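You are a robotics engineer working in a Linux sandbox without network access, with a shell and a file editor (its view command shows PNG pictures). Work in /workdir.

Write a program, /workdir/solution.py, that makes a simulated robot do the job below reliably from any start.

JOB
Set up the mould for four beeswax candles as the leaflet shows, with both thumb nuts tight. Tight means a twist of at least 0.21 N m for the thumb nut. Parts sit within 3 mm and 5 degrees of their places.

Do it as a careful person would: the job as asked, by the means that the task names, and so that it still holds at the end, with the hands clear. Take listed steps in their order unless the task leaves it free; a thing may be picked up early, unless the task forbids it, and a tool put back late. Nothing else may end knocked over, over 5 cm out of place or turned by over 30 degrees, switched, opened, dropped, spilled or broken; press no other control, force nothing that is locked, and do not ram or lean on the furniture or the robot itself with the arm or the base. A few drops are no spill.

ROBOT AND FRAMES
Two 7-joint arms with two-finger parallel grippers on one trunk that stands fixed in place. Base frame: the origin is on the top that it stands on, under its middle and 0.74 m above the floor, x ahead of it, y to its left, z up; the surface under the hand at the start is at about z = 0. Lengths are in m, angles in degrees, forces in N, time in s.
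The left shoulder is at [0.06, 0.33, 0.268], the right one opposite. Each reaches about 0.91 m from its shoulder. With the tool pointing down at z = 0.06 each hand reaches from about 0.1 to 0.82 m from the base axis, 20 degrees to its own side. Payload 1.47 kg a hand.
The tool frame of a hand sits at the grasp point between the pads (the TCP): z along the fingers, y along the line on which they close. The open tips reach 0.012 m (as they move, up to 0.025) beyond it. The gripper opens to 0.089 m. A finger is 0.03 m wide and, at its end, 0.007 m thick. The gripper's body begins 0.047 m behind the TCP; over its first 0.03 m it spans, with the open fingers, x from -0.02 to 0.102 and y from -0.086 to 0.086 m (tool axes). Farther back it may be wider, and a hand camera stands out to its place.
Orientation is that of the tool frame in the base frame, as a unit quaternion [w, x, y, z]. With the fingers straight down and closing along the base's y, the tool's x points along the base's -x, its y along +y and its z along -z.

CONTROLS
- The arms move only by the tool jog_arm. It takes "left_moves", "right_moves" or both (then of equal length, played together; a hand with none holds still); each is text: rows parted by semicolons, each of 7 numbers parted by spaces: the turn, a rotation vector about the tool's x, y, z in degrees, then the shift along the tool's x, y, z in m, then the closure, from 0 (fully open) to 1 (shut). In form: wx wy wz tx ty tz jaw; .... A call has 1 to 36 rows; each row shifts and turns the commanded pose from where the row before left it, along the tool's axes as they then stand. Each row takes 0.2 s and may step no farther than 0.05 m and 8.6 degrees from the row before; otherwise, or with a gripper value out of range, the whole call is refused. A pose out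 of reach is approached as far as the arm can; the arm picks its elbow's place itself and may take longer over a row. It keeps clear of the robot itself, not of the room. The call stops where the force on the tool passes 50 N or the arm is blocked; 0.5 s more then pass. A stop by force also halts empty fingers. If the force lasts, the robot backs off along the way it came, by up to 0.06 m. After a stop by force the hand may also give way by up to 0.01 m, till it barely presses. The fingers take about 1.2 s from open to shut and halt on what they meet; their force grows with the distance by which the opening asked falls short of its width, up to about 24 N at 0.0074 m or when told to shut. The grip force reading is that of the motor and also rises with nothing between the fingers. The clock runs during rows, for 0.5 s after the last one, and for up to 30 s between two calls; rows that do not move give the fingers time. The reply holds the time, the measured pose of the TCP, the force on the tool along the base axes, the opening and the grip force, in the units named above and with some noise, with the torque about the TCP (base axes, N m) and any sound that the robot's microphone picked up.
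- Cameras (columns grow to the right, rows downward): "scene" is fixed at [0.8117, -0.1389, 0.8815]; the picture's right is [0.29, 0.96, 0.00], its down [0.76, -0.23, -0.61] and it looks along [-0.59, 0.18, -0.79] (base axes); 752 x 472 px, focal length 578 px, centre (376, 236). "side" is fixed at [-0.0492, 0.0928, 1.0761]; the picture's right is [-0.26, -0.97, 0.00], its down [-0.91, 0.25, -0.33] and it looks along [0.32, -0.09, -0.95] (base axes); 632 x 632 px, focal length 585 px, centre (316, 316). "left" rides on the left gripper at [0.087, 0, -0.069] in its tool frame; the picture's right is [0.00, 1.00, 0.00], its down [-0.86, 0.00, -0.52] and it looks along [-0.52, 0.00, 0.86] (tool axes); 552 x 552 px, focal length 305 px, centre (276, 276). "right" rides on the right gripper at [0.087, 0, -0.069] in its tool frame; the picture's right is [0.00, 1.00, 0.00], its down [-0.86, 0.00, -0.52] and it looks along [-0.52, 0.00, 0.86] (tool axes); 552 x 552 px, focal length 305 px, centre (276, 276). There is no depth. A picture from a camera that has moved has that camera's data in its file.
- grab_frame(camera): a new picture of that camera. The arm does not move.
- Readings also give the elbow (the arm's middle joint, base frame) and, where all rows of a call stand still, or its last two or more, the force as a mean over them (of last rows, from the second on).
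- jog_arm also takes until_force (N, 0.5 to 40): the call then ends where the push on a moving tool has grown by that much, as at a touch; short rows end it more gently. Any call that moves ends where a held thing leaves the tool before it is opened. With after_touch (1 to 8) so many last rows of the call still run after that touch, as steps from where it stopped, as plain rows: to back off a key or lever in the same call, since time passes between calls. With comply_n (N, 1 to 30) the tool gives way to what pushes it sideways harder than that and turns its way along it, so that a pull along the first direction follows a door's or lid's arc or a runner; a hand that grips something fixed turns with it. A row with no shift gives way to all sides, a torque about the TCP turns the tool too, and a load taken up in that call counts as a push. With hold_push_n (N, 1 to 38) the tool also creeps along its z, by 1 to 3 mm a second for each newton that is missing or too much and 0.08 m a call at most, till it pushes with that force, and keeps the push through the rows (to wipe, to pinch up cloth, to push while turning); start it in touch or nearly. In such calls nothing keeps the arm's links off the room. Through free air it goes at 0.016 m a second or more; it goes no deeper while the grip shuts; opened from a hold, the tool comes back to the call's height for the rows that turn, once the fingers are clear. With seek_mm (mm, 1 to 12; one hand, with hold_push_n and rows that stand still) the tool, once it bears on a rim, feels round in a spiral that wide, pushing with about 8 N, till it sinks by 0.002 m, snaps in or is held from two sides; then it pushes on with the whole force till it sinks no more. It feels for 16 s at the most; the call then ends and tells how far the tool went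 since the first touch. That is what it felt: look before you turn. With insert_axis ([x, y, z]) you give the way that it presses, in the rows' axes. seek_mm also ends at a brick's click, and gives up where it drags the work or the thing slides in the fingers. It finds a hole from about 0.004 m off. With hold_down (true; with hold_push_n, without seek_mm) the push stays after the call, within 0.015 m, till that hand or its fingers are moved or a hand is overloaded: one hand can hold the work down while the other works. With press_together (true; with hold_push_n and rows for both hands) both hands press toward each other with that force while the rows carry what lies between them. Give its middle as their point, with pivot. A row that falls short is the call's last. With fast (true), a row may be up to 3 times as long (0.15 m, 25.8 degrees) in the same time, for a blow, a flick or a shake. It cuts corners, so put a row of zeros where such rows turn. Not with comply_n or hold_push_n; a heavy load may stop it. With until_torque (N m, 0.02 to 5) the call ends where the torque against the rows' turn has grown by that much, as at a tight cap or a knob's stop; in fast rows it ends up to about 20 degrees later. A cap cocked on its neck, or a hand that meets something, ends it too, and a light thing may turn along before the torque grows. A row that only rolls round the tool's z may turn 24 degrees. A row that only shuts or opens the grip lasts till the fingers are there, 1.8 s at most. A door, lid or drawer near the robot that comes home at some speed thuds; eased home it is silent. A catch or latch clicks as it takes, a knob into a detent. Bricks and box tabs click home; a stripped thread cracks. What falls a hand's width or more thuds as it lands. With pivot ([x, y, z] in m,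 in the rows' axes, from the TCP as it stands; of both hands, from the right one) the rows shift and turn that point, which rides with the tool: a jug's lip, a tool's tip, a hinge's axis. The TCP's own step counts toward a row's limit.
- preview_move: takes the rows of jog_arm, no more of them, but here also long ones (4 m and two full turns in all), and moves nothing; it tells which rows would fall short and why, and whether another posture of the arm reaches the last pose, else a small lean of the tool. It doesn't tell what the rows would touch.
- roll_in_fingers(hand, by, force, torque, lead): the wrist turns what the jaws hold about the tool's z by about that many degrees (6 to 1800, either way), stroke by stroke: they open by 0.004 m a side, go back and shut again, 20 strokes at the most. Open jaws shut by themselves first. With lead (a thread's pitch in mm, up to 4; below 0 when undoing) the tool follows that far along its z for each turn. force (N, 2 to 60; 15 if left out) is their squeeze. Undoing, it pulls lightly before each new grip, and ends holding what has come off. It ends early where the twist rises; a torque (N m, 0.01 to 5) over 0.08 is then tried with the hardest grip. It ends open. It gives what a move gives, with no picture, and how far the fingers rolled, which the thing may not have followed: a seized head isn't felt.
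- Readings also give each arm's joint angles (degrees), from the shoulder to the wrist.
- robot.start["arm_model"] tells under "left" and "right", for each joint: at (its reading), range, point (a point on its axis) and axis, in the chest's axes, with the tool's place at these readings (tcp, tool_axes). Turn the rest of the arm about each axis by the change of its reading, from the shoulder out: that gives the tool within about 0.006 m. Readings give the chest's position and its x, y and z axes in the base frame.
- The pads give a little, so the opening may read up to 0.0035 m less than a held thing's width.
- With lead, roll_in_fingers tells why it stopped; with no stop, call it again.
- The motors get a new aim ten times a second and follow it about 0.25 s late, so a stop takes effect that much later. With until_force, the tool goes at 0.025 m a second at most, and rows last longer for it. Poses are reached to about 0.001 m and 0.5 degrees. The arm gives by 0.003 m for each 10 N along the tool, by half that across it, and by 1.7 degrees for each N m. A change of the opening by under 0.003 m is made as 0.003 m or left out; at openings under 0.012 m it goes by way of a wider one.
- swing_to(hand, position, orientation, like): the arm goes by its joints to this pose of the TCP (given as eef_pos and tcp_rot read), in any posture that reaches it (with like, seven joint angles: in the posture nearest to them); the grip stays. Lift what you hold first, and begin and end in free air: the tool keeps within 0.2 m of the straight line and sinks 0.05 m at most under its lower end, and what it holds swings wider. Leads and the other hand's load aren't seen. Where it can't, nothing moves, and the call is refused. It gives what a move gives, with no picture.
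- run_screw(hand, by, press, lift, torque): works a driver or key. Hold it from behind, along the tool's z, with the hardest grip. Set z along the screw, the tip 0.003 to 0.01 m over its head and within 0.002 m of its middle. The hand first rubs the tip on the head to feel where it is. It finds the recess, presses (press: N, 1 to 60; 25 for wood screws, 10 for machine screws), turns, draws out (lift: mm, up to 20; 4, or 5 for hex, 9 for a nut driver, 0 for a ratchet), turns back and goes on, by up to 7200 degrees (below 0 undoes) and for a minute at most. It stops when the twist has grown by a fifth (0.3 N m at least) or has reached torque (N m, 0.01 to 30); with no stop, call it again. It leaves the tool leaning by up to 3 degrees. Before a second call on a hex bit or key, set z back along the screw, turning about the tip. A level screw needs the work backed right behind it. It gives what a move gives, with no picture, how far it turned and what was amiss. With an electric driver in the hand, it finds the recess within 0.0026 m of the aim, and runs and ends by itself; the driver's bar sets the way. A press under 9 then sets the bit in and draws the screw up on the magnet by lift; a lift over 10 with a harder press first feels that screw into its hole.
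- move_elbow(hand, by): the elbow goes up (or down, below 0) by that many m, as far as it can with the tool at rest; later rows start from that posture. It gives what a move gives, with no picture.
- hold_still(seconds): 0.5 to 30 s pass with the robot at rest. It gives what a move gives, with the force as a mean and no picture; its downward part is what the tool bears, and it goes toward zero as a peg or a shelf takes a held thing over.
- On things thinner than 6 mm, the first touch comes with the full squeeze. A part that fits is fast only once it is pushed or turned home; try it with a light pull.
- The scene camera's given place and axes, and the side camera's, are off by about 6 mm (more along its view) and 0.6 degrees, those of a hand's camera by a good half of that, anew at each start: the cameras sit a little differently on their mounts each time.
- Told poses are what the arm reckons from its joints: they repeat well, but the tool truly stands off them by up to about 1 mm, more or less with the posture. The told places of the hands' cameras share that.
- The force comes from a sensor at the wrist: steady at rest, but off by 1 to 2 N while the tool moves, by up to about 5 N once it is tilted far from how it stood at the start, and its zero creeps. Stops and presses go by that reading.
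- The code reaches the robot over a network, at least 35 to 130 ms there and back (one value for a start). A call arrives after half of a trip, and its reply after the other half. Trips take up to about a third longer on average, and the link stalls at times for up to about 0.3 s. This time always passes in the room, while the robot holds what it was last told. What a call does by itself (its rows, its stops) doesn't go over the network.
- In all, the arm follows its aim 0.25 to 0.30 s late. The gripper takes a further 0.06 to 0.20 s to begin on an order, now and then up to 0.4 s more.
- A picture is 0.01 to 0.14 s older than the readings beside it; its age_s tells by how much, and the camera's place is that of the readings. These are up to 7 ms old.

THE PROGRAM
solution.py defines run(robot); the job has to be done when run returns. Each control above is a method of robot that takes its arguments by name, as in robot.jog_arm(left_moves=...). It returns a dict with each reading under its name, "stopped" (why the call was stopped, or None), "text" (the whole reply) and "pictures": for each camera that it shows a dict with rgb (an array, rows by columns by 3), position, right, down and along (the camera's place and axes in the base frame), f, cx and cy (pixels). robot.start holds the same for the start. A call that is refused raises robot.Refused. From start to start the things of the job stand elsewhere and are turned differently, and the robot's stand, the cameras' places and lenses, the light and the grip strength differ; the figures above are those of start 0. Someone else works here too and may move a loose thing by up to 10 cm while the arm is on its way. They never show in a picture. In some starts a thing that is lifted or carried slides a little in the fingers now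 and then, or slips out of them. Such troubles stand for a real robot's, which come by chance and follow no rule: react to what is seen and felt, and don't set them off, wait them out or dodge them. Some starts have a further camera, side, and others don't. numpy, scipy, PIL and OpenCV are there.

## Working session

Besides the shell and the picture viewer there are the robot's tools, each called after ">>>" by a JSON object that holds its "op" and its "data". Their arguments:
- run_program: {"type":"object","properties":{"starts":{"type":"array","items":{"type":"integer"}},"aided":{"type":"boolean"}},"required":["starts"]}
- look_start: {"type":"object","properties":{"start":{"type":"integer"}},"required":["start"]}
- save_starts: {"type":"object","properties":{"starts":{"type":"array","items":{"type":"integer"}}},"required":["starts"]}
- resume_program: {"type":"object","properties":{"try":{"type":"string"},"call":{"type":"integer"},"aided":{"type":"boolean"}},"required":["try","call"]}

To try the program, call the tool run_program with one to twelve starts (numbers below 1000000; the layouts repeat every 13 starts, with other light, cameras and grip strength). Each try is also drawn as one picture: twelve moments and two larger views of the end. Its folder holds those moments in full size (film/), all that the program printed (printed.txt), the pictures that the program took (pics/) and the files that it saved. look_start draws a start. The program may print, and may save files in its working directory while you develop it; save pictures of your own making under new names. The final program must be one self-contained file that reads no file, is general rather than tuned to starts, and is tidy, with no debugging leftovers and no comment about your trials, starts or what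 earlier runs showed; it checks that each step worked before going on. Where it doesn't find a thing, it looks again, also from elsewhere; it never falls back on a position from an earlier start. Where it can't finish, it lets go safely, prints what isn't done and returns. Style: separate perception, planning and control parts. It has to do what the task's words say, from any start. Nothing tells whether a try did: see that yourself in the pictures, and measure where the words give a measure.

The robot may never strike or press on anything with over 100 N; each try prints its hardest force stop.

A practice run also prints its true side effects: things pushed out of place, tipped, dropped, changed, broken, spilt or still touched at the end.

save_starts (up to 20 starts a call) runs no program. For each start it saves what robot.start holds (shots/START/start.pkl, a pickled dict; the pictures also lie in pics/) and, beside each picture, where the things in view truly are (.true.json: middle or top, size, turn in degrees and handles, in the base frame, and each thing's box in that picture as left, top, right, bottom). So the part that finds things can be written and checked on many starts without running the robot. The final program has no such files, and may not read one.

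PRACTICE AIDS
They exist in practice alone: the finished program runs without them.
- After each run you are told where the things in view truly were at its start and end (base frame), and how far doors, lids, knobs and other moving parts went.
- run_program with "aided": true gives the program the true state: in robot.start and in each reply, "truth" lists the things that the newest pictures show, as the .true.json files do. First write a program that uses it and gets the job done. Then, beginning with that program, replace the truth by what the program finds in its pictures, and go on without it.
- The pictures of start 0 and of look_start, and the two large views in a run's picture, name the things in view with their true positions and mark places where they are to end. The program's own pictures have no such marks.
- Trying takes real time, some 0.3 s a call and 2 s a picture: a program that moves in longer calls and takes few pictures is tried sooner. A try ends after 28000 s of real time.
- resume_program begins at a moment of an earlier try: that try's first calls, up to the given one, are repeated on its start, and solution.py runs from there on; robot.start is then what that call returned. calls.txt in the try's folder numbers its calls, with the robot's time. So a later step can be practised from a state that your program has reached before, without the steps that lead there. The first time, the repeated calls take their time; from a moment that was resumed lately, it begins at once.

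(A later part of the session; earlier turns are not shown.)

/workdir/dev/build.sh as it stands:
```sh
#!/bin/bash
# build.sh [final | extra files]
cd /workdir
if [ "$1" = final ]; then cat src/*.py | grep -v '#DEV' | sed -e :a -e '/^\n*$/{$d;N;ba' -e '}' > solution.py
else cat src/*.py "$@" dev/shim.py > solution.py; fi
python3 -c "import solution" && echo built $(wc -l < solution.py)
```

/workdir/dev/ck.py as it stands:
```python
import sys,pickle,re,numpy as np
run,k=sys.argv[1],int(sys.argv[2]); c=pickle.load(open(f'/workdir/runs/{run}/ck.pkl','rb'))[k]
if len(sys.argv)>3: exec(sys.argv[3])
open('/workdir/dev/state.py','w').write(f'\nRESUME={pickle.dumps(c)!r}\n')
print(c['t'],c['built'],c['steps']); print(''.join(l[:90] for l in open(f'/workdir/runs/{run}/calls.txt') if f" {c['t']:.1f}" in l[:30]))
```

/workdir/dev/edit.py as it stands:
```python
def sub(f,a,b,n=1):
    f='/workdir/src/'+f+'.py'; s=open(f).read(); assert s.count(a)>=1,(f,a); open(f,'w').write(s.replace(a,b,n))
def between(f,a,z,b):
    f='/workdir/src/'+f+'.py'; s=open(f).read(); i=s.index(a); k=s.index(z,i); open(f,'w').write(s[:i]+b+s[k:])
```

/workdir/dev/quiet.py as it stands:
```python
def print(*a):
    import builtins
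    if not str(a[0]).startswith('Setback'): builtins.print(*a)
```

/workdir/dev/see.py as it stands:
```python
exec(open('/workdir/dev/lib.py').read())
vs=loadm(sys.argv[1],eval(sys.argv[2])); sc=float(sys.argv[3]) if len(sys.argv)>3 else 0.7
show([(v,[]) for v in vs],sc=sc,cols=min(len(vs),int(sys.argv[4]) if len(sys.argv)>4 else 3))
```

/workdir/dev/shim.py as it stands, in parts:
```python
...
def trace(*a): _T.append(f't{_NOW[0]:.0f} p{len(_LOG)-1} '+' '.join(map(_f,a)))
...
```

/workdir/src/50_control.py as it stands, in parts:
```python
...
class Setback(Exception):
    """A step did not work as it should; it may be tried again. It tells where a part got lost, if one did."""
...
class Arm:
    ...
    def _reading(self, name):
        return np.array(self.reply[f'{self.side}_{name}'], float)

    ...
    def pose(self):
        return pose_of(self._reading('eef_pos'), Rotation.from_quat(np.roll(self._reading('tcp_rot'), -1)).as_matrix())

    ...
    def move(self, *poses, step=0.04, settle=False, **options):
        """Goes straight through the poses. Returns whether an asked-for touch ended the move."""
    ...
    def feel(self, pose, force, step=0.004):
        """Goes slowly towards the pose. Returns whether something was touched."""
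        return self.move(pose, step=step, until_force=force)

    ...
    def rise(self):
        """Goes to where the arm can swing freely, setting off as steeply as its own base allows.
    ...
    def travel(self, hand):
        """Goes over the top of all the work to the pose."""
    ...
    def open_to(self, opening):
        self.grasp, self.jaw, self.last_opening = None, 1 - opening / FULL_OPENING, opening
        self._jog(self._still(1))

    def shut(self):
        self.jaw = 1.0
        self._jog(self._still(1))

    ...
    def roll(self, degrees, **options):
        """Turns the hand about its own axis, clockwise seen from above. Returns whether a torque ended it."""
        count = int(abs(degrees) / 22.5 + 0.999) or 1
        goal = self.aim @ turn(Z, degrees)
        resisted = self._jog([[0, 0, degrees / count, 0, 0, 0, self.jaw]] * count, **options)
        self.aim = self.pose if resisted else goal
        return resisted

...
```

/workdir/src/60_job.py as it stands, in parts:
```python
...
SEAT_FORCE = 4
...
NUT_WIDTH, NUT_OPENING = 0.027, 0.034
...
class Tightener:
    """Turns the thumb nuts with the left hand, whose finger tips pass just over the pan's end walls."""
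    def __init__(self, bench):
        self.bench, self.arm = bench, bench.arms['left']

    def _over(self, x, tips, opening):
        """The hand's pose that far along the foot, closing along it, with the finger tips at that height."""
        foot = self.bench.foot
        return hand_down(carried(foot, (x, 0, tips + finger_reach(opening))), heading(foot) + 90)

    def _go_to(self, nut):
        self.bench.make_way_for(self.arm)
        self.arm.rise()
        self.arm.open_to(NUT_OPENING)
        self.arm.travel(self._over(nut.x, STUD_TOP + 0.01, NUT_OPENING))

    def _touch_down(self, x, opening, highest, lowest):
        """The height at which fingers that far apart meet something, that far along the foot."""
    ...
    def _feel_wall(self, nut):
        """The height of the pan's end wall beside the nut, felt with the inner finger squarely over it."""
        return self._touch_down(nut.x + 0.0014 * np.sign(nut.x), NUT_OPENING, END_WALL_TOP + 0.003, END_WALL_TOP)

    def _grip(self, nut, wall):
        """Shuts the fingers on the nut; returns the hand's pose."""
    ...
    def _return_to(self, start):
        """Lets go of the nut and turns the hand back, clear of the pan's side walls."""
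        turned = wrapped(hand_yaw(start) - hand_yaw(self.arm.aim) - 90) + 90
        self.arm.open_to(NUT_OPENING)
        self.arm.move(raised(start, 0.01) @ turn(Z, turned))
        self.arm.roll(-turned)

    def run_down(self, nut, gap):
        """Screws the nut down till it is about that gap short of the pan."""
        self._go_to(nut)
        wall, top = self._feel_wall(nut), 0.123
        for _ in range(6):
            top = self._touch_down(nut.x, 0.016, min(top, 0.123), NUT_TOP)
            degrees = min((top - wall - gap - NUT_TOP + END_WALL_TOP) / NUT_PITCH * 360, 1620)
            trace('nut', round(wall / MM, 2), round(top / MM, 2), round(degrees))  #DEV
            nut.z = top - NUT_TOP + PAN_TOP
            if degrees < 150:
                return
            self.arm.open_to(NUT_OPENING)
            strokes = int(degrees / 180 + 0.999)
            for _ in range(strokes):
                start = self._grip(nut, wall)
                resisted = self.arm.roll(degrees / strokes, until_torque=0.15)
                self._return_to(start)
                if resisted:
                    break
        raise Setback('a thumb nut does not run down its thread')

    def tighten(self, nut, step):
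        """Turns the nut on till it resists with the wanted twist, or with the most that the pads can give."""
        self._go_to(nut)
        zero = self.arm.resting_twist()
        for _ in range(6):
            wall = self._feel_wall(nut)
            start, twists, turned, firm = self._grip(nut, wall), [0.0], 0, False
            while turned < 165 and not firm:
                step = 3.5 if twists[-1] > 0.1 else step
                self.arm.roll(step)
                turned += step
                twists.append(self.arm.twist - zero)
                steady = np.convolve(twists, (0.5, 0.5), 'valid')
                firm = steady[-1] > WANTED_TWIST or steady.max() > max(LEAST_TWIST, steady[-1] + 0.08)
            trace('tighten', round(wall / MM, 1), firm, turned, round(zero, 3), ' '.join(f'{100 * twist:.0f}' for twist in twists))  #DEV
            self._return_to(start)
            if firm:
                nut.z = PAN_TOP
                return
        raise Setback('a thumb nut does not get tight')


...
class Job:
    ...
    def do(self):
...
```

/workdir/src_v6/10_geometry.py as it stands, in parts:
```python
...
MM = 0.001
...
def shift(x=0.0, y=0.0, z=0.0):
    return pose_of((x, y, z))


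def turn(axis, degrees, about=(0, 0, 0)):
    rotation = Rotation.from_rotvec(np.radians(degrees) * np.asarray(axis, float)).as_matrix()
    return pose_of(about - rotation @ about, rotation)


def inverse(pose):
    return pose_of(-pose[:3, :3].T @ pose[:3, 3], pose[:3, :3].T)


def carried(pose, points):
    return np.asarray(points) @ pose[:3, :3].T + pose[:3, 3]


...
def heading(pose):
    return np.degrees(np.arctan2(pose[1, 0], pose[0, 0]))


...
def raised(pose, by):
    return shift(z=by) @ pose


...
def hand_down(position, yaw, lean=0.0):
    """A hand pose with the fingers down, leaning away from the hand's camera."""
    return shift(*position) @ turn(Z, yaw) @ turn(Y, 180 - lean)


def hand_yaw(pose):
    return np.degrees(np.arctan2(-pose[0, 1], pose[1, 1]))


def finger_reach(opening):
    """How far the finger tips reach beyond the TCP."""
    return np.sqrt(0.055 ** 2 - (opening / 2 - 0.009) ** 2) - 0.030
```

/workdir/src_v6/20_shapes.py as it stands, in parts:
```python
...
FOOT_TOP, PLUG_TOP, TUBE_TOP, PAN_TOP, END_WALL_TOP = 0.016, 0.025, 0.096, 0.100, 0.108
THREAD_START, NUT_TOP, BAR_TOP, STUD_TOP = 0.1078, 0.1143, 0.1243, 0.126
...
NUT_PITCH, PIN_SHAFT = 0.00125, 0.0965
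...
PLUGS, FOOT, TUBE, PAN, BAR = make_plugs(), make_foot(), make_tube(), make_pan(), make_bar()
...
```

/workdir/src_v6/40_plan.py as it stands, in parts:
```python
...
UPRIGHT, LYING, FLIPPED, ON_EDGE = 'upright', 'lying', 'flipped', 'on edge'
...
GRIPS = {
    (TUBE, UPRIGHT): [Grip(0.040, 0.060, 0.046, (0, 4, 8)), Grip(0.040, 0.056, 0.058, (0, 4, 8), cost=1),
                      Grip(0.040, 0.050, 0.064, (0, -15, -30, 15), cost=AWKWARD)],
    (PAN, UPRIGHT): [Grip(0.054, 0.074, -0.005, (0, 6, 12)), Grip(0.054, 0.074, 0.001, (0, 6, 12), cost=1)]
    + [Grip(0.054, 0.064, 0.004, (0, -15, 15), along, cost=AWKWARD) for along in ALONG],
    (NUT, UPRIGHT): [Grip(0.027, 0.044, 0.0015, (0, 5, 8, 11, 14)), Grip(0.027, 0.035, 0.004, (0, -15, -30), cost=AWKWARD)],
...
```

>>> {"op": "resume_program", "data": {"try": "058_start92", "call": 375, "aided": true}}

```text
start 92: the program ran to its end; ended at 689 s after 34 calls; force stops 0; side effects: none; picture: runs/060_start92/film.png
truly, at the start (base frame, m): mould foot middle [0.228, 0.031, 0.063], turned -93.0 degrees; mould tube middle [0.21, -0.184, 0.048], turned -95.0 degrees; wick pin middle [0.361, -0.172, 0.065], turned -95.0 degrees; mould tube middle [0.202, -0.284, 0.048], turned -95.0 degrees; wick pin middle [0.357, -0.222, 0.065], turned -95.0 degrees; mould tube middle [0.289, -0.191, 0.048], turned -95.0 degrees; wick pin middle [0.352, -0.271, 0.065], turned -95.0 degrees; mould tube middle [0.281, -0.29, 0.048], turned -95.0 degrees; wick pin middle [0.349, -0.321, 0.065], turned -95.0 degrees; pouring pan middle [0.338, 0.341, 0.025], turned -83.0 degrees; wick bar middle [0.267, 0.331, 0.021], turned -83.0 degrees; thumb nut middle [0.201, 0.373, 0.015], turned -83.0 degrees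; thumb nut middle [0.214, 0.274, 0.015], turned -83.0 degrees; mould leaflet middle [0.579, 0.012, 0.133], turned -82.0 degrees; mould pan board middle [0.279, 0.333, 0.008], turned -83.0 degrees; mould tube board middle [0.27, -0.239, 0.027], turned -95.0 degrees
truly, at the end (base frame, m): mould foot middle [0.227, 0.031, 0.063], turned -93.0 degrees; mould tube middle [0.226, 0.008, 0.056], turned 128.0 degrees; wick pin middle [0.361, -0.172, 0.065], turned -95.0 degrees; mould tube middle [0.224, -0.041, 0.056], turned 155.0 degrees; wick pin middle [0.357, -0.222, 0.065], turned -95.0 degrees; mould tube middle [0.229, 0.057, 0.057], turned 95.0 degrees; wick pin middle [0.352, -0.271, 0.065], turned -95.0 degrees; mould tube middle [0.231, 0.104, 0.056], turned 162.0 degrees; wick pin middle [0.349, -0.321, 0.065], turned -95.0 degrees; pouring pan middle [0.227, 0.03, 0.106], turned -93.0 degrees; wick bar middle [0.267, 0.331, 0.021], turned -83.0 degrees; thumb nut middle [0.221, -0.083, 0.108], turned -176.0 degrees; thumb nut middle [0.233, 0.145, 0.115], turned -71.0 degrees; mould pan board middle [0.279, 0.333, 0.008], turned -83.0 degrees; yellow t-shirt middle [0.287, -0.485, 0.033], its own corners (two of the hem, then the upper outer ends) [[0.29, -0.551, 0.002], [0.292, -0.495, 0.001], [0.385, -0.457, 0.001], [0.209, -0.543, 0.006]], the middle of its top edge [0.293, -0.403, 0.002], 20% lying open; mould tube board middle [0.27, -0.239, 0.027], turned -95.0 degrees
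end t 688.7
```

```bash
cd /workdir && cut -c1-260 runs/060_start92/trace.txt | head -12;  python3 dev/see.py 060_start92 "[0]" 1.3 1
```

```text
t0 p-1 start <233.6 147.0 138.6|4.7 179.8 0.2> 33.6 [-0.4 -0.1 -0.2] [ 0.01 -0.08  0.  ]
t0 p-1 TRUTH start fo[227,31,63]y-93t0^126 tu[224,-41,56]y155t0^96 tu[226,8,56]y128t0^96 tu[229,57,57]y95t2^98 tu[231,104,56]y162t0^96 p[227,30,106]y-93t1^116
t666 p0 touch 0.002 True 109.8 <233.7 146.6 134.2|4.7 179.9 0.0> 33.6 [-0.2 -0.5  0.3] [ 0.06 -0.04  0.  ]
t666 p0 TRUTH down fo[227,31,63]y-93t0^126 tu[224,-41,56]y155t0^96 tu[226,8,56]y128t0^96 tu[229,57,57]y95t2^98 tu[231,104,56]y162t0^96 p[227,30,106]y-93t0^115
t668 p0 TRUTH up fo[227,31,63]y-93t0^126 tu[224,-41,56]y155t0^96 tu[226,8,56]y128t0^96 tu[229,57,57]y95t2^98 tu[231,104,56]y162t0^96 p[227,30,106]y-93t0^115
t669 p0 touch 0.002 True 110.0 <233.9 146.7 134.4|4.7 179.9 0.0> 33.6 [-0.3  0.1  0.7] [ 0.07 -0.04  0.  ]
t669 p0 TRUTH down fo[227,31,63]y-93t0^126 tu[224,-41,56]y155t0^96 tu[226,8,56]y128t0^96 tu[229,57,57]y95t2^98 tu[231,104,56]y162t0^96 p[227,30,106]y-93t0^115
t671 p0 TRUTH up fo[227,31,63]y-93t0^126 tu[224,-41,56]y155t0^96 tu[226,8,56]y128t0^96 tu[229,57,57]y95t2^98 tu[231,104,56]y162t0^96 p[227,30,106]y-93t0^115
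t673 p0 touch 0.002 True 109.8 <233.4 147.4 134.2|4.7 179.9 0.0> 33.6 [-0.2 -0.4  0.2] [ 0.08 -0.03  0.  ]
t673 p0 TRUTH down fo[227,31,63]y-93t0^126 tu[224,-41,56]y155t0^96 tu[226,8,56]y128t0^96 tu[229,57,57]y95t2^98 tu[231,104,56]y162t0^96 p[227,30,106]y-93t0^115
t675 p0 TRUTH up fo[227,31,63]y-93t0^126 tu[224,-41,56]y155t0^96 tu[226,8,56]y128t0^96 tu[229,57,57]y95t2^98 tu[231,104,56]y162t0^96 p[227,30,106]y-93t0^115
t677 p0 touch 0.001 True 110.0 <233.8 147.0 134.4|4.7 179.8 0.7> 33.6 [ 0.1 -0.4  0.4] [0.03 0.02 0.  ]
```

View /workdir/v/a.png

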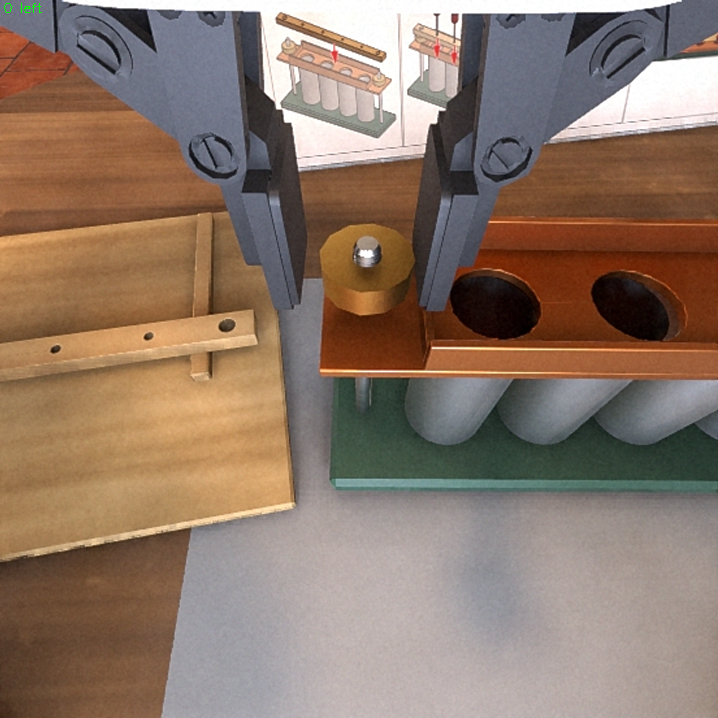

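```bash
cd /workdir && sed -n 335,369p runs/058_start92/calls.txt | tr '\n' ';'; echo; grep " miss \| nut [0-9]" runs/058_start92/trace.txt | tail -12 | cut -c1-120; cat > dev/f.py <<'EOF'
def truth(robot,tag):
    r=robot.grab_frame(camera='scene'); out=[]
    for t in sorted(r.get('truth',[]),key=lambda t:(t['name'],t['centre'][1]) if 'centre' in t else ('',0)):
        if any(k in str(t.get('name')) for k in('tube','pan','foot')) and 'board' not in str(t.get('name')):
            out.append(f"{t['name'][-4:-2]}{[round(1000*v) for v in t['centre']]}y{t['yaw']:.0f}t{t['tilt']}^{round(t['foot_top_z'][1]*1000)}".replace(' ',''))
    trace('TRUTH',tag,*out)
def experiment(j,robot):
    b=j.bench; t=j.tightener; a=t.arm; nut=j.nuts[1]
    a.aim=a.pose; a.jaw=1-0.016/0.089
    b.foot=shift(*a.pose[:2,3])@turn(Z,hand_yaw(a.pose)-90)@shift(-nut.x)
    trace('at',a.pose,a.opening,b.foot); truth(robot,'start')
    for k in range(3): robot.hold_still(seconds=5); truth(robot,'wait')
    a.open_to(NUT_OPENING)
    for k in range(2):
        s=t._grip(nut,0.1084); truth(robot,'grip')
        a.roll(119.5,until_torque=0.15); truth(robot,'roll')
        t._return_to(s); truth(robot,'back')
    t._touch_down(nut.x,0.016,0.1162,NUT_TOP); truth(robot,'touch')
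    a.rise(); truth(robot,'rise')
EOF
dev/build.sh dev/quiet.py dev/state.py dev/f.py
```

```text
335 608.3 s jog_arm;336 610.5 s jog_arm;337 612.0 s jog_arm;338 612.9 s jog_arm;339 615.2 s jog_arm;340 616.1 s jog_arm;341 617.6 s jog_arm;342 619.8 s jog_arm;343 621.6 s jog_arm;344 622.4 s jog_arm;345 624.7 s jog_arm;346 625.6 s jog_arm;347 627.0 s jog_arm;348 627.9 s jog_arm;349 629.9 s jog_arm;350 630.7 s jog_arm;351 632.0 s jog_arm;352 633.3 s jog_arm;353 634.5 s jog_arm;354 636.4 s jog_arm;355 637.5 s jog_arm;356 638.4 s jog_arm;357 640.3 s jog_arm;358 641.2 s jog_arm;359 642.5 s jog_arm;360 644.4 s jog_arm;361 645.9 s jog_arm;362 646.8 s jog_arm;363 648.7 s jog_arm;364 649.5 s jog_arm;365 650.8 s jog_arm;366 651.9 s jog_arm;367 653.4 s jog_arm;368 654.2 s jog_arm;369 655.3 s jog_arm;
t354 p48 miss [ 0.5 -1.2  0.5] [ 0.  -0.2 -0.4]
t538 p76 nut 108.4 121.8 1620
t631 p76 nut 108.4 116.2 239
t654 p76 nut 108.4 115.4 10
t672 p76 nut 109.9 122 1620
t763 p76 nut 109.9 116.2 15
built 2036
```

>>> {"op": "resume_program", "data": {"try": "058_start92", "call": 350, "aided": true}}

```text
start 92: the program ran to its end; ended at 675 s after 34 calls; force stops 0; side effects: none; picture: runs/061_start92/film.png
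truly, at the start (base frame, m): mould foot middle [0.228, 0.031, 0.063], turned -93.0 degrees; mould tube middle [0.21, -0.184, 0.048], turned -95.0 degrees; wick pin middle [0.361, -0.172, 0.065], turned -95.0 degrees; mould tube middle [0.202, -0.284, 0.048], turned -95.0 degrees; wick pin middle [0.357, -0.222, 0.065], turned -95.0 degrees; mould tube middle [0.289, -0.191, 0.048], turned -95.0 degrees; wick pin middle [0.352, -0.271, 0.065], turned -95.0 degrees; mould tube middle [0.281, -0.29, 0.048], turned -95.0 degrees; wick pin middle [0.349, -0.321, 0.065], turned -95.0 degrees; pouring pan middle [0.338, 0.341, 0.025], turned -83.0 degrees; wick bar middle [0.267, 0.331, 0.021], turned -83.0 degrees; thumb nut middle [0.201, 0.373, 0.015], turned -83.0 degrees; thumb nut middle [0.214, 0.274, 0.015], turned -83.0 degrees; mould leaflet middle [0.579, 0.012, 0.133], turned -82.0 degrees; mould pan board middle [0.279, 0.333, 0.008], turned -83.0 degrees; mould tube board middle [0.27, -0.239, 0.027], turned -95.0 degrees
truly, at the end (base frame, m): mould foot middle [0.227, 0.031, 0.063], turned -93.0 degrees; mould tube middle [0.226, 0.008, 0.056], turned 128.0 degrees; wick pin middle [0.361, -0.172, 0.065], turned -95.0 degrees; mould tube middle [0.224, -0.041, 0.056], turned 155.0 degrees; wick pin middle [0.357, -0.222, 0.065], turned -95.0 degrees; mould tube middle [0.229, 0.057, 0.057], turned 95.0 degrees; wick pin middle [0.352, -0.271, 0.065], turned -95.0 degrees; mould tube middle [0.231, 0.104, 0.056], turned 162.0 degrees; wick pin middle [0.349, -0.321, 0.065], turned -95.0 degrees; pouring pan middle [0.227, 0.03, 0.106], turned -93.0 degrees; wick bar middle [0.267, 0.331, 0.021], turned -83.0 degrees; thumb nut middle [0.221, -0.083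, 0.108], turned -175.0 degrees; thumb nut middle [0.233, 0.145, 0.115], turned -71.0 degrees; mould tube board middle [0.27, -0.239, 0.027], turned -95.0 degrees; yellow t-shirt middle [0.287, -0.485, 0.033], its own corners (two of the hem, then the upper outer ends) [[0.29, -0.551, 0.002], [0.292, -0.495, 0.001], [0.385, -0.457, 0.001], [0.209, -0.543, 0.006]], the middle of its top edge [0.293, -0.403, 0.002], 20% lying open; mould leaflet middle [0.579, 0.012, 0.133], turned -82.0 degrees
end t 674.8
```

```bash
cd /workdir && cut -c1-260 runs/061_start92/trace.txt | head -16
```

```text
t0 p-1 at <222.2 -81.9 149.1|-4.3 -179.7 -0.4> 0.016 <227.7 32.0 0.0|-0.0 -0.0 -92.8>
t0 p-1 TRUTH start fo[227,31,63]y-93t0^126 tu[224,-41,56]y155t0^96 tu[226,8,56]y128t0^96 tu[229,57,57]y95t2^98 tu[231,104,56]y162t0^96 p[227,30,106]y-93t1^116
t0 p-1 TRUTH wait fo[227,31,63]y-93t0^126 tu[224,-41,56]y155t0^96 tu[226,8,56]y128t0^96 tu[229,57,57]y95t2^98 tu[231,104,56]y162t0^96 p[227,30,106]y-93t1^116
t0 p-1 TRUTH wait fo[227,31,63]y-93t0^126 tu[224,-41,56]y155t0^96 tu[226,8,56]y128t0^96 tu[229,57,57]y95t2^98 tu[231,104,56]y162t0^96 p[227,30,106]y-93t1^116
t0 p-1 TRUTH wait fo[227,31,63]y-93t0^126 tu[224,-41,56]y155t0^96 tu[226,8,56]y128t0^96 tu[229,57,57]y95t2^98 tu[231,104,56]y162t0^96 p[227,30,106]y-93t1^116
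t652 p-1 TRUTH grip fo[227,31,63]y-93t0^126 tu[224,-41,56]y155t0^96 tu[226,8,56]y128t0^96 tu[229,57,57]y95t2^98 tu[231,104,56]y162t0^96 p[227,30,106]y-93t1^116
t654 p-1 TRUTH roll fo[227,31,63]y-93t0^126 tu[224,-41,56]y155t0^96 tu[226,8,56]y128t0^96 tu[229,57,57]y95t2^98 tu[231,104,56]y162t0^96 p[227,30,106]y-93t1^116
t659 p-1 TRUTH back fo[227,31,63]y-93t0^126 tu[224,-41,56]y155t0^96 tu[226,8,56]y128t0^96 tu[229,57,57]y95t2^98 tu[231,104,56]y162t0^96 p[227,30,106]y-93t1^116
t661 p-1 TRUTH grip fo[227,31,63]y-93t0^126 tu[224,-41,56]y155t0^96 tu[226,8,56]y128t0^96 tu[229,57,57]y95t2^98 tu[231,104,56]y162t0^96 p[227,30,106]y-93t1^116
t663 p-1 TRUTH roll fo[227,31,63]y-93t0^126 tu[224,-41,56]y155t0^96 tu[226,8,56]y128t0^96 tu[229,57,57]y95t2^98 tu[231,104,56]y162t0^96 p[227,30,106]y-93t1^116
t668 p-1 TRUTH back fo[227,31,63]y-93t0^126 tu[224,-41,56]y155t0^96 tu[226,8,56]y128t0^96 tu[229,57,57]y95t2^98 tu[231,104,56]y162t0^96 p[227,30,106]y-93t1^116
t674 p-1 TRUTH touch fo[227,31,63]y-93t0^126 tu[224,-41,56]y155t0^96 tu[226,8,56]y128t0^96 tu[229,57,57]y95t2^98 tu[231,104,56]y162t0^96 p[227,30,106]y-93t1^116
t675 p-1 TRUTH rise fo[227,31,63]y-93t0^126 tu[224,-41,56]y155t0^96 tu[226,8,56]y128t0^96 tu[229,57,57]y95t2^98 tu[231,104,56]y162t0^96 p[227,30,106]y-93t1^116
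```

```bash
cd /workdir && sed -n 272,296p runs/058_start92/calls.txt | tr '\n' ';'; echo; sed -n 272,296p runs/059_start92/calls.txt | tr '\n' ';'; cat > dev/f.py <<'EOF'
def truth(robot,tag):
    r=robot.grab_frame(camera='scene'); out=[]
    for t in sorted(r.get('truth',[]),key=lambda t:(t['name'],t['centre'][1]) if 'centre' in t else ('',0)):
        if any(k in str(t.get('name')) for k in('tube','pan','foot')) and 'board' not in str(t.get('name')):
            out.append(f"{t['name'][-4:-2]}{[round(1000*v) for v in t['centre']]}y{t['yaw']:.0f}t{t['tilt']}^{round(t['foot_top_z'][1]*1000)}".replace(' ',''))
    trace('TRUTH',tag,*out)
def experiment(j,robot):
    b=j.bench; t=j.tightener; a=t.arm
    a.aim=a.pose; a.jaw=1-0.034/0.089
    def rd(tag): trace(tag,a.pose,round(a.opening/MM,1),a._reading('contact_force'),a._reading('ft_torque'))
    top=a.aim
    rd('start'); truth(robot,'start')
    for step in (0.002,)*6+(0.0008,)*6:
        hit=a.feel(raised(top,-0.009),2,step); rd(f'touch {step} {hit} {(a.pose[2,3]-finger_reach(a.opening))/MM:.1f}')
        a.move(raised(top,0.005),step=0.01); a.move(top); truth(robot,'up')
    trace(a.reply['text'][:50])
    a.rise()
EOF
dev/build.sh dev/quiet.py dev/state.py dev/f.py
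```

```text
272 514.5 s grab_frame;273 516.2 s jog_arm;274 517.9 s swing_to;275 518.0 s grab_frame;276 520.7 s swing_to;277 520.8 s grab_frame;278 522.8 s jog_arm;279 525.5 s swing_to;280 526.8 s jog_arm;281 527.6 s jog_arm;282 528.5 s jog_arm;283 529.8 s jog_arm;284 531.5 s jog_arm;285 532.6 s jog_arm;286 533.5 s jog_arm;287 534.8 s jog_arm;288 535.7 s jog_arm;289 537.2 s jog_arm;290 538.1 s jog_arm;291 539.4 s jog_arm;292 540.5 s jog_arm;293 542.0 s jog_arm;294 544.2 s jog_arm;295 545.8 s jog_arm;296 546.7 s jog_arm;
272 514.5 s grab_frame;273 516.2 s jog_arm;274 517.8 s swing_to;275 518.0 s grab_frame;276 520.6 s swing_to;277 520.8 s grab_frame;278 522.8 s jog_arm;279 525.5 s swing_to;280 526.8 s jog_arm;281 527.7 s jog_arm;282 528.6 s jog_arm;283 529.8 s jog_arm;284 531.5 s jog_arm;285 532.6 s jog_arm;286 532.8 s grab_frame;287 533.7 s jog_arm;288 535.0 s jog_arm;289 535.8 s jog_arm;290 537.3 s jog_arm;291 538.2 s jog_arm;292 538.3 s grab_frame;293 539.6 s jog_arm;294 540.7 s jog_arm;295 542.2 s jog_arm;296 544.5 s jog_arm;built 2034
```

>>> {"op": "resume_program", "data": {"try": "058_start92", "call": 283, "aided": true}}

```text
start 92: the program ran to its end; ended at 582 s after 50 calls; force stops 0; side effects: none; picture: runs/062_start92/film.png
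truly, at the start (base frame, m): mould foot middle [0.228, 0.031, 0.063], turned -93.0 degrees; mould tube middle [0.21, -0.184, 0.048], turned -95.0 degrees; wick pin middle [0.361, -0.172, 0.065], turned -95.0 degrees; mould tube middle [0.202, -0.284, 0.048], turned -95.0 degrees; wick pin middle [0.357, -0.222, 0.065], turned -95.0 degrees; mould tube middle [0.289, -0.191, 0.048], turned -95.0 degrees; wick pin middle [0.352, -0.271, 0.065], turned -95.0 degrees; mould tube middle [0.281, -0.29, 0.048], turned -95.0 degrees; wick pin middle [0.349, -0.321, 0.065], turned -95.0 degrees; pouring pan middle [0.338, 0.341, 0.025], turned -83.0 degrees; wick bar middle [0.267, 0.331, 0.021], turned -83.0 degrees; thumb nut middle [0.201, 0.373, 0.015], turned -83.0 degrees; thumb nut middle [0.214, 0.274, 0.015], turned -83.0 degrees; mould leaflet middle [0.579, 0.012, 0.133], turned -82.0 degrees; mould pan board middle [0.279, 0.333, 0.008], turned -83.0 degrees; mould tube board middle [0.27, -0.239, 0.027], turned -95.0 degrees
truly, at the end (base frame, m): mould foot middle [0.227, 0.031, 0.063], turned -93.0 degrees; mould tube middle [0.226, 0.008, 0.056], turned 128.0 degrees; wick pin middle [0.361, -0.172, 0.065], turned -95.0 degrees; mould tube middle [0.224, -0.041, 0.056], turned 155.0 degrees; wick pin middle [0.357, -0.222, 0.065], turned -95.0 degrees; mould tube middle [0.229, 0.056, 0.056], turned 85.0 degrees; wick pin middle [0.352, -0.271, 0.065], turned -95.0 degrees; mould tube middle [0.231, 0.104, 0.056], turned 163.0 degrees; wick pin middle [0.349, -0.321, 0.065], turned -95.0 degrees; pouring pan middle [0.228, 0.032, 0.105], turned -93.0 degrees; wick bar middle [0.267, 0.331, 0.021], turned -83.0 degrees; thumb nut middle [0.221,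 -0.083, 0.115], turned -104.0 degrees; thumb nut middle [0.233, 0.145, 0.115], turned -71.0 degrees; mould tube board middle [0.27, -0.239, 0.027], turned -95.0 degrees; yellow t-shirt middle [0.287, -0.485, 0.033], its own corners (two of the hem, then the upper outer ends) [[0.29, -0.551, 0.002], [0.292, -0.495, 0.001], [0.385, -0.457, 0.001], [0.209, -0.543, 0.006]], the middle of its top edge [0.293, -0.403, 0.002], 20% lying open; mould leaflet middle [0.579, 0.012, 0.133], turned -82.0 degrees
end t 582.0
```

```bash
cd /workdir && cut -c1-260 runs/062_start92/trace.txt | head -28 | sed 's/TRUTH //'
```

```text
t0 p-1 start <221.4 -83.7 138.6|-4.7 -179.8 0.2> 33.9 [-0.2 -0.3 -0.3] [ 0.04 -0.03  0.01]
t0 p-1 start fo[227,31,63]y-93t0^126 tu[224,-41,56]y155t0^96 tu[226,8,56]y128t0^96 tu[229,56,56]y85t0^96 tu[231,104,56]y163t0^96 p[227,32,105]y-93t0^113
t532 p-1 touch 0.002 True 108.4 <221.7 -83.6 132.8|-4.7 -179.8 0.2> 33.9 [-0.5 -0.4  0.3] [ 0.12 -0.05  0.  ]
t534 p-1 up fo[227,31,63]y-93t0^126 tu[224,-41,56]y155t0^96 tu[226,8,56]y128t0^96 tu[229,56,56]y85t0^96 tu[231,104,56]y163t0^96 p[227,32,105]y-93t0^113
t536 p-1 touch 0.002 True 108.4 <221.6 -83.8 132.8|4.7 179.9 -0.2> 33.9 [-0.3 -0.8  0.5] [ 0.11 -0.06  0.  ]
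t538 p-1 up fo[227,31,63]y-93t0^126 tu[224,-41,56]y155t0^96 tu[226,8,56]y128t0^96 tu[229,56,56]y85t0^96 tu[231,104,56]y163t0^96 p[227,32,105]y-93t0^113
t539 p-1 touch 0.002 True 108.4 <221.7 -83.7 132.8|-4.7 -179.8 0.2> 33.9 [-0.1 -0.9  0.4] [ 0.15 -0.01  0.  ]
t541 p-1 up fo[227,31,63]y-93t0^126 tu[224,-41,56]y155t0^96 tu[226,8,56]y128t0^96 tu[229,56,56]y85t0^96 tu[231,104,56]y163t0^96 p[227,32,105]y-93t0^113
t543 p-1 touch 0.002 True 108.2 <220.8 -83.8 132.6|-4.7 -179.8 0.2> 33.9 [-0.8 -0.2  0.7] [ 0.09 -0.11  0.02]
t545 p-1 up fo[227,31,63]y-93t0^126 tu[224,-41,56]y155t0^96 tu[226,8,56]y128t0^96 tu[229,56,56]y85t0^96 tu[231,104,56]y163t0^96 p[227,32,105]y-93t0^113
t547 p-1 touch 0.002 True 108.6 <221.7 -83.3 133.0|-4.7 -179.8 -0.0> 33.9 [-0.2 -0.6  0.6] [ 0.15 -0.01  0.01]
t549 p-1 up fo[227,31,63]y-93t0^126 tu[224,-41,56]y155t0^96 tu[226,8,56]y128t0^96 tu[229,56,56]y85t0^96 tu[231,104,56]y163t0^96 p[228,32,105]y-93t0^113
t551 p-1 touch 0.002 True 108.3 <221.6 -83.9 132.7|-4.7 -179.8 0.2> 33.9 [-0.4 -0.5  0.2] [ 0.1  -0.05  0.01]
t553 p-1 up fo[227,31,63]y-93t0^126 tu[224,-41,56]y155t0^96 tu[226,8,56]y128t0^96 tu[229,56,56]y85t0^96 tu[231,104,56]y163t0^96 p[228,32,105]y-93t0^113
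t556 p-1 touch 0.0008 True 108.4 <221.3 -83.7 132.8|-4.7 -179.8 0.2> 33.9 [ 0.1 -0.6  0.2] [0.08 0.   0.01]
t558 p-1 up fo[227,31,63]y-93t0^126 tu[224,-41,56]y155t0^96 tu[226,8,56]y128t0^96 tu[229,56,56]y85t0^96 tu[231,104,56]y163t0^96 p[228,32,105]y-93t0^113
t560 p-1 touch 0.0008 True 108.5 <221.1 -83.6 132.9|4.7 179.9 -0.2> 33.9 [-0.4 -0.3  0.3] [ 0.09 -0.07  0.01]
t562 p-1 up fo[227,31,63]y-93t0^126 tu[224,-41,56]y155t0^96 tu[226,8,56]y128t0^96 tu[229,56,56]y85t0^96 tu[231,104,56]y163t0^96 p[228,32,105]y-93t0^113
t565 p-1 touch 0.0008 True 108.4 <221.1 -84.1 132.8|4.7 179.9 -0.2> 33.9 [-0.4 -0.7 -0.2] [ 0.09 -0.06  0.  ]
t567 p-1 up fo[227,31,63]y-93t0^126 tu[224,-41,56]y155t0^96 tu[226,8,56]y128t0^96 tu[229,56,56]y85t0^96 tu[231,104,56]y163t0^96 p[228,32,105]y-93t0^113
t570 p-1 touch 0.0008 True 108.5 <221.6 -83.7 132.9|-4.7 -179.5 0.2> 33.9 [-0.4 -1.   0.3] [ 0.15 -0.06  0.  ]
t572 p-1 up fo[227,31,63]y-93t0^126 tu[224,-41,56]y155t0^96 tu[226,8,56]y128t0^96 tu[229,56,56]y85t0^96 tu[231,104,56]y163t0^96 p[228,32,105]y-93t0^113
t574 p-1 touch 0.0008 True 108.5 <221.6 -83.5 132.9|4.7 179.9 -0.2> 33.9 [-0.4 -1.   0.2] [ 0.14 -0.06  0.  ]
t576 p-1 up fo[227,31,63]y-93t0^126 tu[224,-41,56]y155t0^96 tu[226,8,56]y128t0^96 tu[229,56,56]y85t0^96 tu[231,104,56]y163t0^96 p[228,32,105]y-93t0^113
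t579 p-1 touch 0.0008 True 108.3 <221.6 -83.8 132.7|4.7 179.9 -0.2> 33.9 [-0.6 -0.6  0.5] [ 0.1  -0.09  0.  ]
t581 p-1 up fo[227,31,63]y-93t0^126 tu[224,-41,56]y155t0^96 tu[226,8,56]y128t0^96 tu[229,56,56]y85t0^96 tu[231,104,56]y163t0^96 p[228,32,105]y-93t0^113
t581 p-1 t: 580.8
left_eef_pos: [0.2213, -0.0839, 0.1387]
```

```bash
cd /workdir && cp -r src src_v7 && cat > /tmp/e.py <<'EOF'
exec(open('/workdir/dev/edit.py').read())
sub('60_job','''        self.bench, self.arm = bench, bench.arms['left']

''','''        self.bench, self.arm, self.easings = bench, bench.arms['left'], 0

''')
between('60_job','    def run_down(self, nut, gap):','    def tighten(self, nut, step):','''    def _ease_pan(self, nut):
        """Lifts the pan a little near this nut and lets it down again, so that a tube that leans under it stands up."""
        arm, grip = self.arm, GRIPS[PAN, UPRIGHT][0]
        hand = turn(Z, -90, carried(self.bench.foot, nut.x / 2 * X)) @ self._over(nut.x / 2, PAN_TOP, grip.width)
        arm.rise()
        arm.open_to(grip.opening)
        arm.travel(raised(hand, 0.025))
        if not arm.feel(hand, 5, 0.005):
            arm.shut()
            arm.feel(raised(hand, 0.004), 5, 0.002)
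            trace('lifted', inverse(hand) @ arm.pose, arm.opening, arm._reading('contact_force'))  #DEV
            arm.feel(raised(hand, -0.003), SEAT_FORCE, 0.002)
            trace('lowered', inverse(hand) @ arm.pose, arm.opening, arm._reading('contact_force'))  #DEV
            arm.open_to(grip.opening)

    def run_down(self, nut, gap):
        """Screws the nut down till it is about that gap short of the pan, which has to lie flat meanwhile."""
        self._go_to(nut)
        top = 0.123
        for _ in range(7):
            wall = self._feel_wall(nut)
            if wall > END_WALL_TOP + 0.0012 and self.easings < 4:
                self.easings += 1
                trace('HIGH', round(wall / MM, 2))  #DEV
                self._ease_pan(nut)
                raise Setback('the pan did not lie flat on the tubes')
            top = self._touch_down(nut.x, 0.016, min(top, 0.123), NUT_TOP)
            degrees = min((top - wall - gap - NUT_TOP + END_WALL_TOP) / NUT_PITCH * 360, 1260)
            trace('nut', round(wall / MM, 2), round(top / MM, 2), round(degrees))  #DEV
            nut.z = top - NUT_TOP + PAN_TOP
            if degrees < 150:
                return
            self.arm.open_to(NUT_OPENING)
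            strokes = int(degrees / 180 + 0.999)
            for _ in range(strokes):
                start = self._grip(nut, wall)
                resisted = self.arm.roll(degrees / strokes, until_torque=0.15)
                self._return_to(start)
                if resisted:
                    break
        raise Setback('a thumb nut does not run down its thread')

''')
sub('60_job','''    def _over(self, x, tips, opening):
        """The hand's pose that far along the foot, closing along it, with the finger tips at that height."""
        foot = self.bench.foot
        return hand_down(carried(foot, (x, 0, tips + finger_reach(opening))), heading(foot) + 90)
''','''    def _over(self, x, tips, opening, across=False):
        """The hand's pose that far along the foot, closing along or across it, with the finger tips at that height."""
        foot = self.bench.foot
        return hand_down(carried(foot, (x, 0, tips + finger_reach(opening))), heading(foot) + (0 if across else 90))
''')
sub('60_job',"hand = turn(Z, -90, carried(self.bench.foot, nut.x / 2 * X)) @ self._over(nut.x / 2, PAN_TOP, grip.width)","hand = self._over(nut.x / 2, PAN_TOP, grip.width, across=True)")
EOF
python3 /tmp/e.py; python3 dev/ck.py 058_start92 8 "c['z'][6]=0.1011" >/dev/null; cat > dev/f.py <<'EOF'
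def truth(robot,tag):
    r=robot.grab_frame(camera='scene'); out=[]
    for t in sorted(r.get('truth',[]),key=lambda t:(t['name'],t['centre'][1]) if 'centre' in t else ('',0)):
        if any(k in str(t.get('name')) for k in('tube','pan','foot')) and 'board' not in str(t.get('name')):
            out.append(f"{t['name'][-4:-2]}{[round(1000*v) for v in t['centre']]}y{t['yaw']:.0f}t{t['tilt']}^{round(t['foot_top_z'][1]*1000)}".replace(' ',''))
    trace('TRUTH',tag,*out)
def experiment(j,robot):
    b=j.bench; t=j.tightener; a=t.arm
    a.aim=a.pose; a.jaw=1-0.034/0.089
    ease=Tightener._ease_pan
    def e2(self,n): truth(robot,'before'); ease(self,n); truth(robot,'after')
    Tightener._ease_pan=e2
    j.steps=j.steps[:1]; j.do(); truth(robot,'end')
EOF
dev/build.sh dev/quiet.py dev/state.py dev/f.py
```

```text
built 2051
```

>>> {"op": "resume_program", "data": {"try": "058_start92", "call": 375, "aided": true}}

```text
start 92: the program ran to its end; ended at 1019 s after 275 calls; force stops 0; side effects: none; picture: runs/063_start92/film.png
truly, at the start (base frame, m): mould foot middle [0.228, 0.031, 0.063], turned -93.0 degrees; mould tube middle [0.21, -0.184, 0.048], turned -95.0 degrees; wick pin middle [0.361, -0.172, 0.065], turned -95.0 degrees; mould tube middle [0.202, -0.284, 0.048], turned -95.0 degrees; wick pin middle [0.357, -0.222, 0.065], turned -95.0 degrees; mould tube middle [0.289, -0.191, 0.048], turned -95.0 degrees; wick pin middle [0.352, -0.271, 0.065], turned -95.0 degrees; mould tube middle [0.281, -0.29, 0.048], turned -95.0 degrees; wick pin middle [0.349, -0.321, 0.065], turned -95.0 degrees; pouring pan middle [0.338, 0.341, 0.025], turned -83.0 degrees; wick bar middle [0.267, 0.331, 0.021], turned -83.0 degrees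; thumb nut middle [0.201, 0.373, 0.015], turned -83.0 degrees; thumb nut middle [0.214, 0.274, 0.015], turned -83.0 degrees; mould leaflet middle [0.579, 0.012, 0.133], turned -82.0 degrees; mould pan board middle [0.279, 0.333, 0.008], turned -83.0 degrees; mould tube board middle [0.27, -0.239, 0.027], turned -95.0 degrees
truly, at the end (base frame, m): mould foot middle [0.227, 0.031, 0.063], turned -93.0 degrees; mould tube middle [0.227, 0.008, 0.056], turned 128.0 degrees; wick pin middle [0.361, -0.172, 0.065], turned -95.0 degrees; mould tube middle [0.224, -0.041, 0.056], turned 155.0 degrees; wick pin middle [0.357, -0.222, 0.065], turned -95.0 degrees; mould tube middle [0.229, 0.055, 0.056], turned 95.0 degrees; wick pin middle [0.352, -0.271, 0.065], turned -95.0 degrees; mould tube middle [0.231, 0.103, 0.056], turned 162.0 degrees; wick pin middle [0.349, -0.321, 0.065], turned -95.0 degrees; pouring pan middle [0.228, 0.03, 0.104], turned -93.0 degrees; wick bar middle [0.267, 0.331, 0.021], turned -83.0 degrees; thumb nut middle [0.221, -0.083, 0.107], turned -134.0 degrees; thumb nut middle [0.234, 0.145, 0.107], turned -89.0 degrees; yellow t-shirt middle [0.287, -0.485, 0.033], its own corners (two of the hem, then the upper outer ends) [[0.29, -0.551, 0.002], [0.292, -0.495, 0.001], [0.385, -0.457, 0.001], [0.209, -0.543, 0.006]], the middle of its top edge [0.293, -0.403, 0.002], 20% lying open; mould pan board middle [0.279, 0.333, 0.008], turned -83.0 degrees; mould tube board middle [0.27, -0.239, 0.027], turned -95.0 degrees
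The mould is set up.
end t 1019.2
```

```bash
cd /workdir && cut -c1-230 runs/063_start92/trace.txt | head -40 | sed 's/TRUTH //'
```

```text
t0 p-1 CK 0 7
t674 p1 mould <1.5 -0.1 0.0|0.0 0.0 0.2> 0.82
t692 p1 nut 108.3 115.5 55
t704 p1 HIGH 109.7
t704 p1 before fo[227,31,63]y-93t0^126 tu[224,-41,56]y155t0^96 tu[226,8,56]y128t0^96 tu[229,57,57]y95t2^98 tu[231,104,56]y162t0^96 p[227,30,106]y-93t0^115
t716 p1 miss [-0.3  0.6 -0.7] [-0.1 -0.9  0.1]
t716 p1 lifted <0.6 -0.3 -3.3|0.1 0.9 -0.1> 0.0541 [-0.4  0.1 -3.7]
t717 p1 lowered <0.3 0.7 0.4|-0.1 -0.2 -0.1> 0.0541 [ 0.1  3.1 -1.4]
t718 p1 after fo[227,31,63]y-93t0^126 tu[224,-41,56]y155t0^96 tu[226,8,56]y128t0^96 tu[228,56,56]y95t0^96 tu[231,104,56]y162t0^96 p[228,30,105]y-93t0^113
t718 p1 SETBACK the pan did not lie flat on the tubes
t726 p3 mould <0.4 0.8 0.0|0.0 0.0 0.0> 0.84
t744 p3 nut 108.2 121.8 1260
t823 p3 nut 108.4 117.7 862
t883 p3 nut 108.3 114.5 -20
t883 p3 CK 1 7
t911 p3 tighten 108.2 False 165 0.01 0 -3 -2 1 -1 -3 0 0 2 2 3 2
t936 p3 tighten 108.3 True 152.5 0.01 0 4 1 2 2 2 2 2 4 19 20 25 25 29 26
t960 p3 tighten 108.3 True 25.5 0.01 0 28 21 25 34
t986 p3 tighten 108 True 21 0.01 0 8 3 -4 4 33 41
t1010 p3 tighten 108.2 True 21 0 0 7 2 -5 2 30 43
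t1019 p3 end fo[227,31,63]y-93t0^126 tu[224,-41,56]y155t0^96 tu[227,8,56]y128t0^96 tu[229,55,56]y95t0^96 tu[231,103,56]y162t0^96 p[228,30,104]y-93t0^113
```

```bash
cd /workdir && for s in 89 90 91 94 95 97; do echo "== $s"; grep "SETBACK\|REACH\|NO VIEW\|SOUND" runs/058_start$s/trace.txt | cut -c1-150; done; dev/build.sh dev/quiet.py
```

```text
== 89
t261 p45 SETBACK the thumb nut is no longer where it was
t285 p49 NO VIEW <257.7 245.5 190.0|150.2 99.2 -0.0> the left arm refused a move: it found no way there; nothing moved
== 90
t842 p74 SOUND heard thud
t842 p74 SETBACK the wick pin slipped out of the fingers
== 91
t131 p22 SETBACK the tube slipped out of the fingers
== 94
t207 p37 SETBACK the pouring pan is no longer where it was
== 95
t278 p49 SETBACK the pouring pan did not go in
t918 p86 SOUND heard thud
t918 p86 SETBACK the wick pin slipped out of the fingers
== 97
t134 p22 SOUND heard thud
t134 p22 SETBACK the tube slipped out of the fingers
built 2036
```

```bash
cd /workdir && awk '/CK 4 /{f=1} f' runs/058_start95/trace.txt | head -60 | cut -c1-130 | grep -v " see "
```

```text
t206 p35 CK 4 4
t206 p35 plan  pan:uprR[333 321  24]t0e0.96h1.0 [left 0.054 -0.005 0 180 0 0 False]
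t220 p37 took pouring pan left <333.4 318.6 33.3|126.9 127.6 0.0> 54 27.0
t224 p38 hold <-0.1 -0.4 -7.0|-0.1 -0.0 0.2> 0.94
t224 p38 mould <0.8 0.3 0.0|0.0 0.0 1.0> 1.01
t227 p39 hold <-0.3 -0.0 -0.6|-0.0 0.4 -0.0> 0.94
t227 p39 mould <0.3 -0.0 0.0|0.0 0.0 -0.3> 1.21
t230 p39 lined up <-0.0 0.1 33.5|-0.1 0.3 0.1>
t231 p39 entry True <0.1 -0.1 -0.9|-0.1 0.1 0.1>
t232 p40 hold <-0.0 -0.0 -0.0|-0.0 -0.1 0.0> 1.01
t232 p40 mould <-0.3 0.1 0.0|0.0 0.0 -0.0> 1.2
t235 p40 lined up <-0.5 0.0 33.0|-0.0 0.1 0.1>
t236 p40 entry True <-0.3 0.0 -1.1|-0.0 0.1 0.1>
t237 p41 hold <0.0 -0.0 -0.0|-0.1 0.0 0.0> 1
t237 p41 mould <0.2 0.1 0.0|0.0 0.0 0.0> 1.2
t240 p41 lined up <0.1 0.6 33.0|0.5 -0.1 -0.3>
t241 p41 entry True <-0.3 0.4 -1.5|0.3 -0.1 -0.3>
t243 p42 hold <0.0 0.0 0.0|-0.0 -0.0 -0.0> 1.03
t243 p42 mould <-0.1 -0.2 0.0|0.0 0.0 -0.1> 1.23
t244 p43 hold <-0.0 0.0 -0.0|-0.0 -0.0 -0.0> 1.04
t244 p43 mould <-0.0 -0.1 0.0|0.0 0.0 0.1> 1.22
t247 p43 lined up <-0.3 0.6 33.0|-0.4 -0.3 0.1>
t248 p43 entry True <-0.5 0.7 -1.3|-0.4 -0.3 0.1>
t250 p44 hold <-0.0 -0.0 -0.0|-0.0 -0.1 0.0> 1.01
t250 p44 mould <0.1 0.0 0.0|0.0 0.0 -0.0> 1.2
t252 p45 hold <-0.0 -0.0 -0.0|-0.1 0.1 0.0> 1.03
t252 p45 mould <0.4 0.3 0.0|0.0 0.0 0.0> 1.19
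t254 p45 lined up <0.1 -0.4 32.2|0.2 0.2 0.1>
t256 p45 entry False <0.2 -0.7 -6.0|0.2 0.2 -0.4>
t257 p45 down True 6.1 [ 0.1  0.  -2.4]
t258 p45 down True 4.7 [-0.5  0.  -2.6]
t260 p45 down True 4.5 [-0.3  0.3 -2. ]
t261 p46 hold <0.1 0.1 -5.2|0.3 0.4 -0.1> 0.96
t261 p46 mould <-0.3 -0.2 0.0|0.0 0.0 -0.0> 1.16
t263 p47 hold <0.0 0.0 0.0|0.3 -0.1 -0.0> 1.02
t263 p47 mould <-0.1 -0.0 0.0|0.0 0.0 -0.0> 1.2
t265 p47 lined up <0.1 -0.7 33.1|-0.0 0.0 0.1>
t267 p47 entry True <0.1 -0.2 -0.5|0.0 0.1 0.1>
t268 p48 hold <-0.0 0.0 0.1|0.2 -0.0 -0.0> 1.02
t268 p48 mould <0.1 0.2 0.0|0.0 0.0 0.0> 1.15
t270 p48 lined up <-0.1 -0.3 33.5|0.1 0.0 0.1>
t272 p48 entry True <0.1 -0.4 -1.0|0.1 0.0 0.1>
t273 p49 hold <-0.0 0.0 0.0|0.0 0.1 -0.0> 0.97
t273 p49 mould <-0.0 -0.3 0.0|0.0 0.0 0.0> 1.21
t276 p49 lined up <-0.1 -0.9 33.4|-0.3 0.2 -0.2>
t277 p49 entry True <-0.0 -0.8 -0.7|-0.3 0.2 -0.2>
t278 p49 SETBACK the pouring pan did not go in
t281 p50 hold <0.0 -0.1 0.1|0.1 -0.1 0.1> 0.97
t281 p50 mould <0.1 0.5 0.0|0.0 0.0 0.3> 1.01
t284 p51 hold <-0.0 0.1 -0.1|0.1 -0.0 -0.1> 0.99
t284 p51 mould <-0.2 -0.1 0.0|0.0 0.0 -0.3> 1.18
t286 p51 lined up <0.0 0.0 33.1|-0.1 -0.1 -0.4>
t288 p51 entry True <-0.2 -0.4 -1.1|-0.0 -0.2 -0.3>
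t289 p52 hold <0.0 -0.0 -0.0|0.1 -0.0 0.0> 0.98
t289 p52 mould <0.1 0.0 0.0|0.0 0.0 -0.0> 1.22
t292 p52 lined up <0.0 -0.1 33.1|0.2 0.3 0.2>
t293 p52 entry True <-0.5 0.2 -0.6|0.2 0.3 0.2>
t294 p53 hold <-0.0 -0.0 0.0|0.0 -0.0 0.0> 0.97
```

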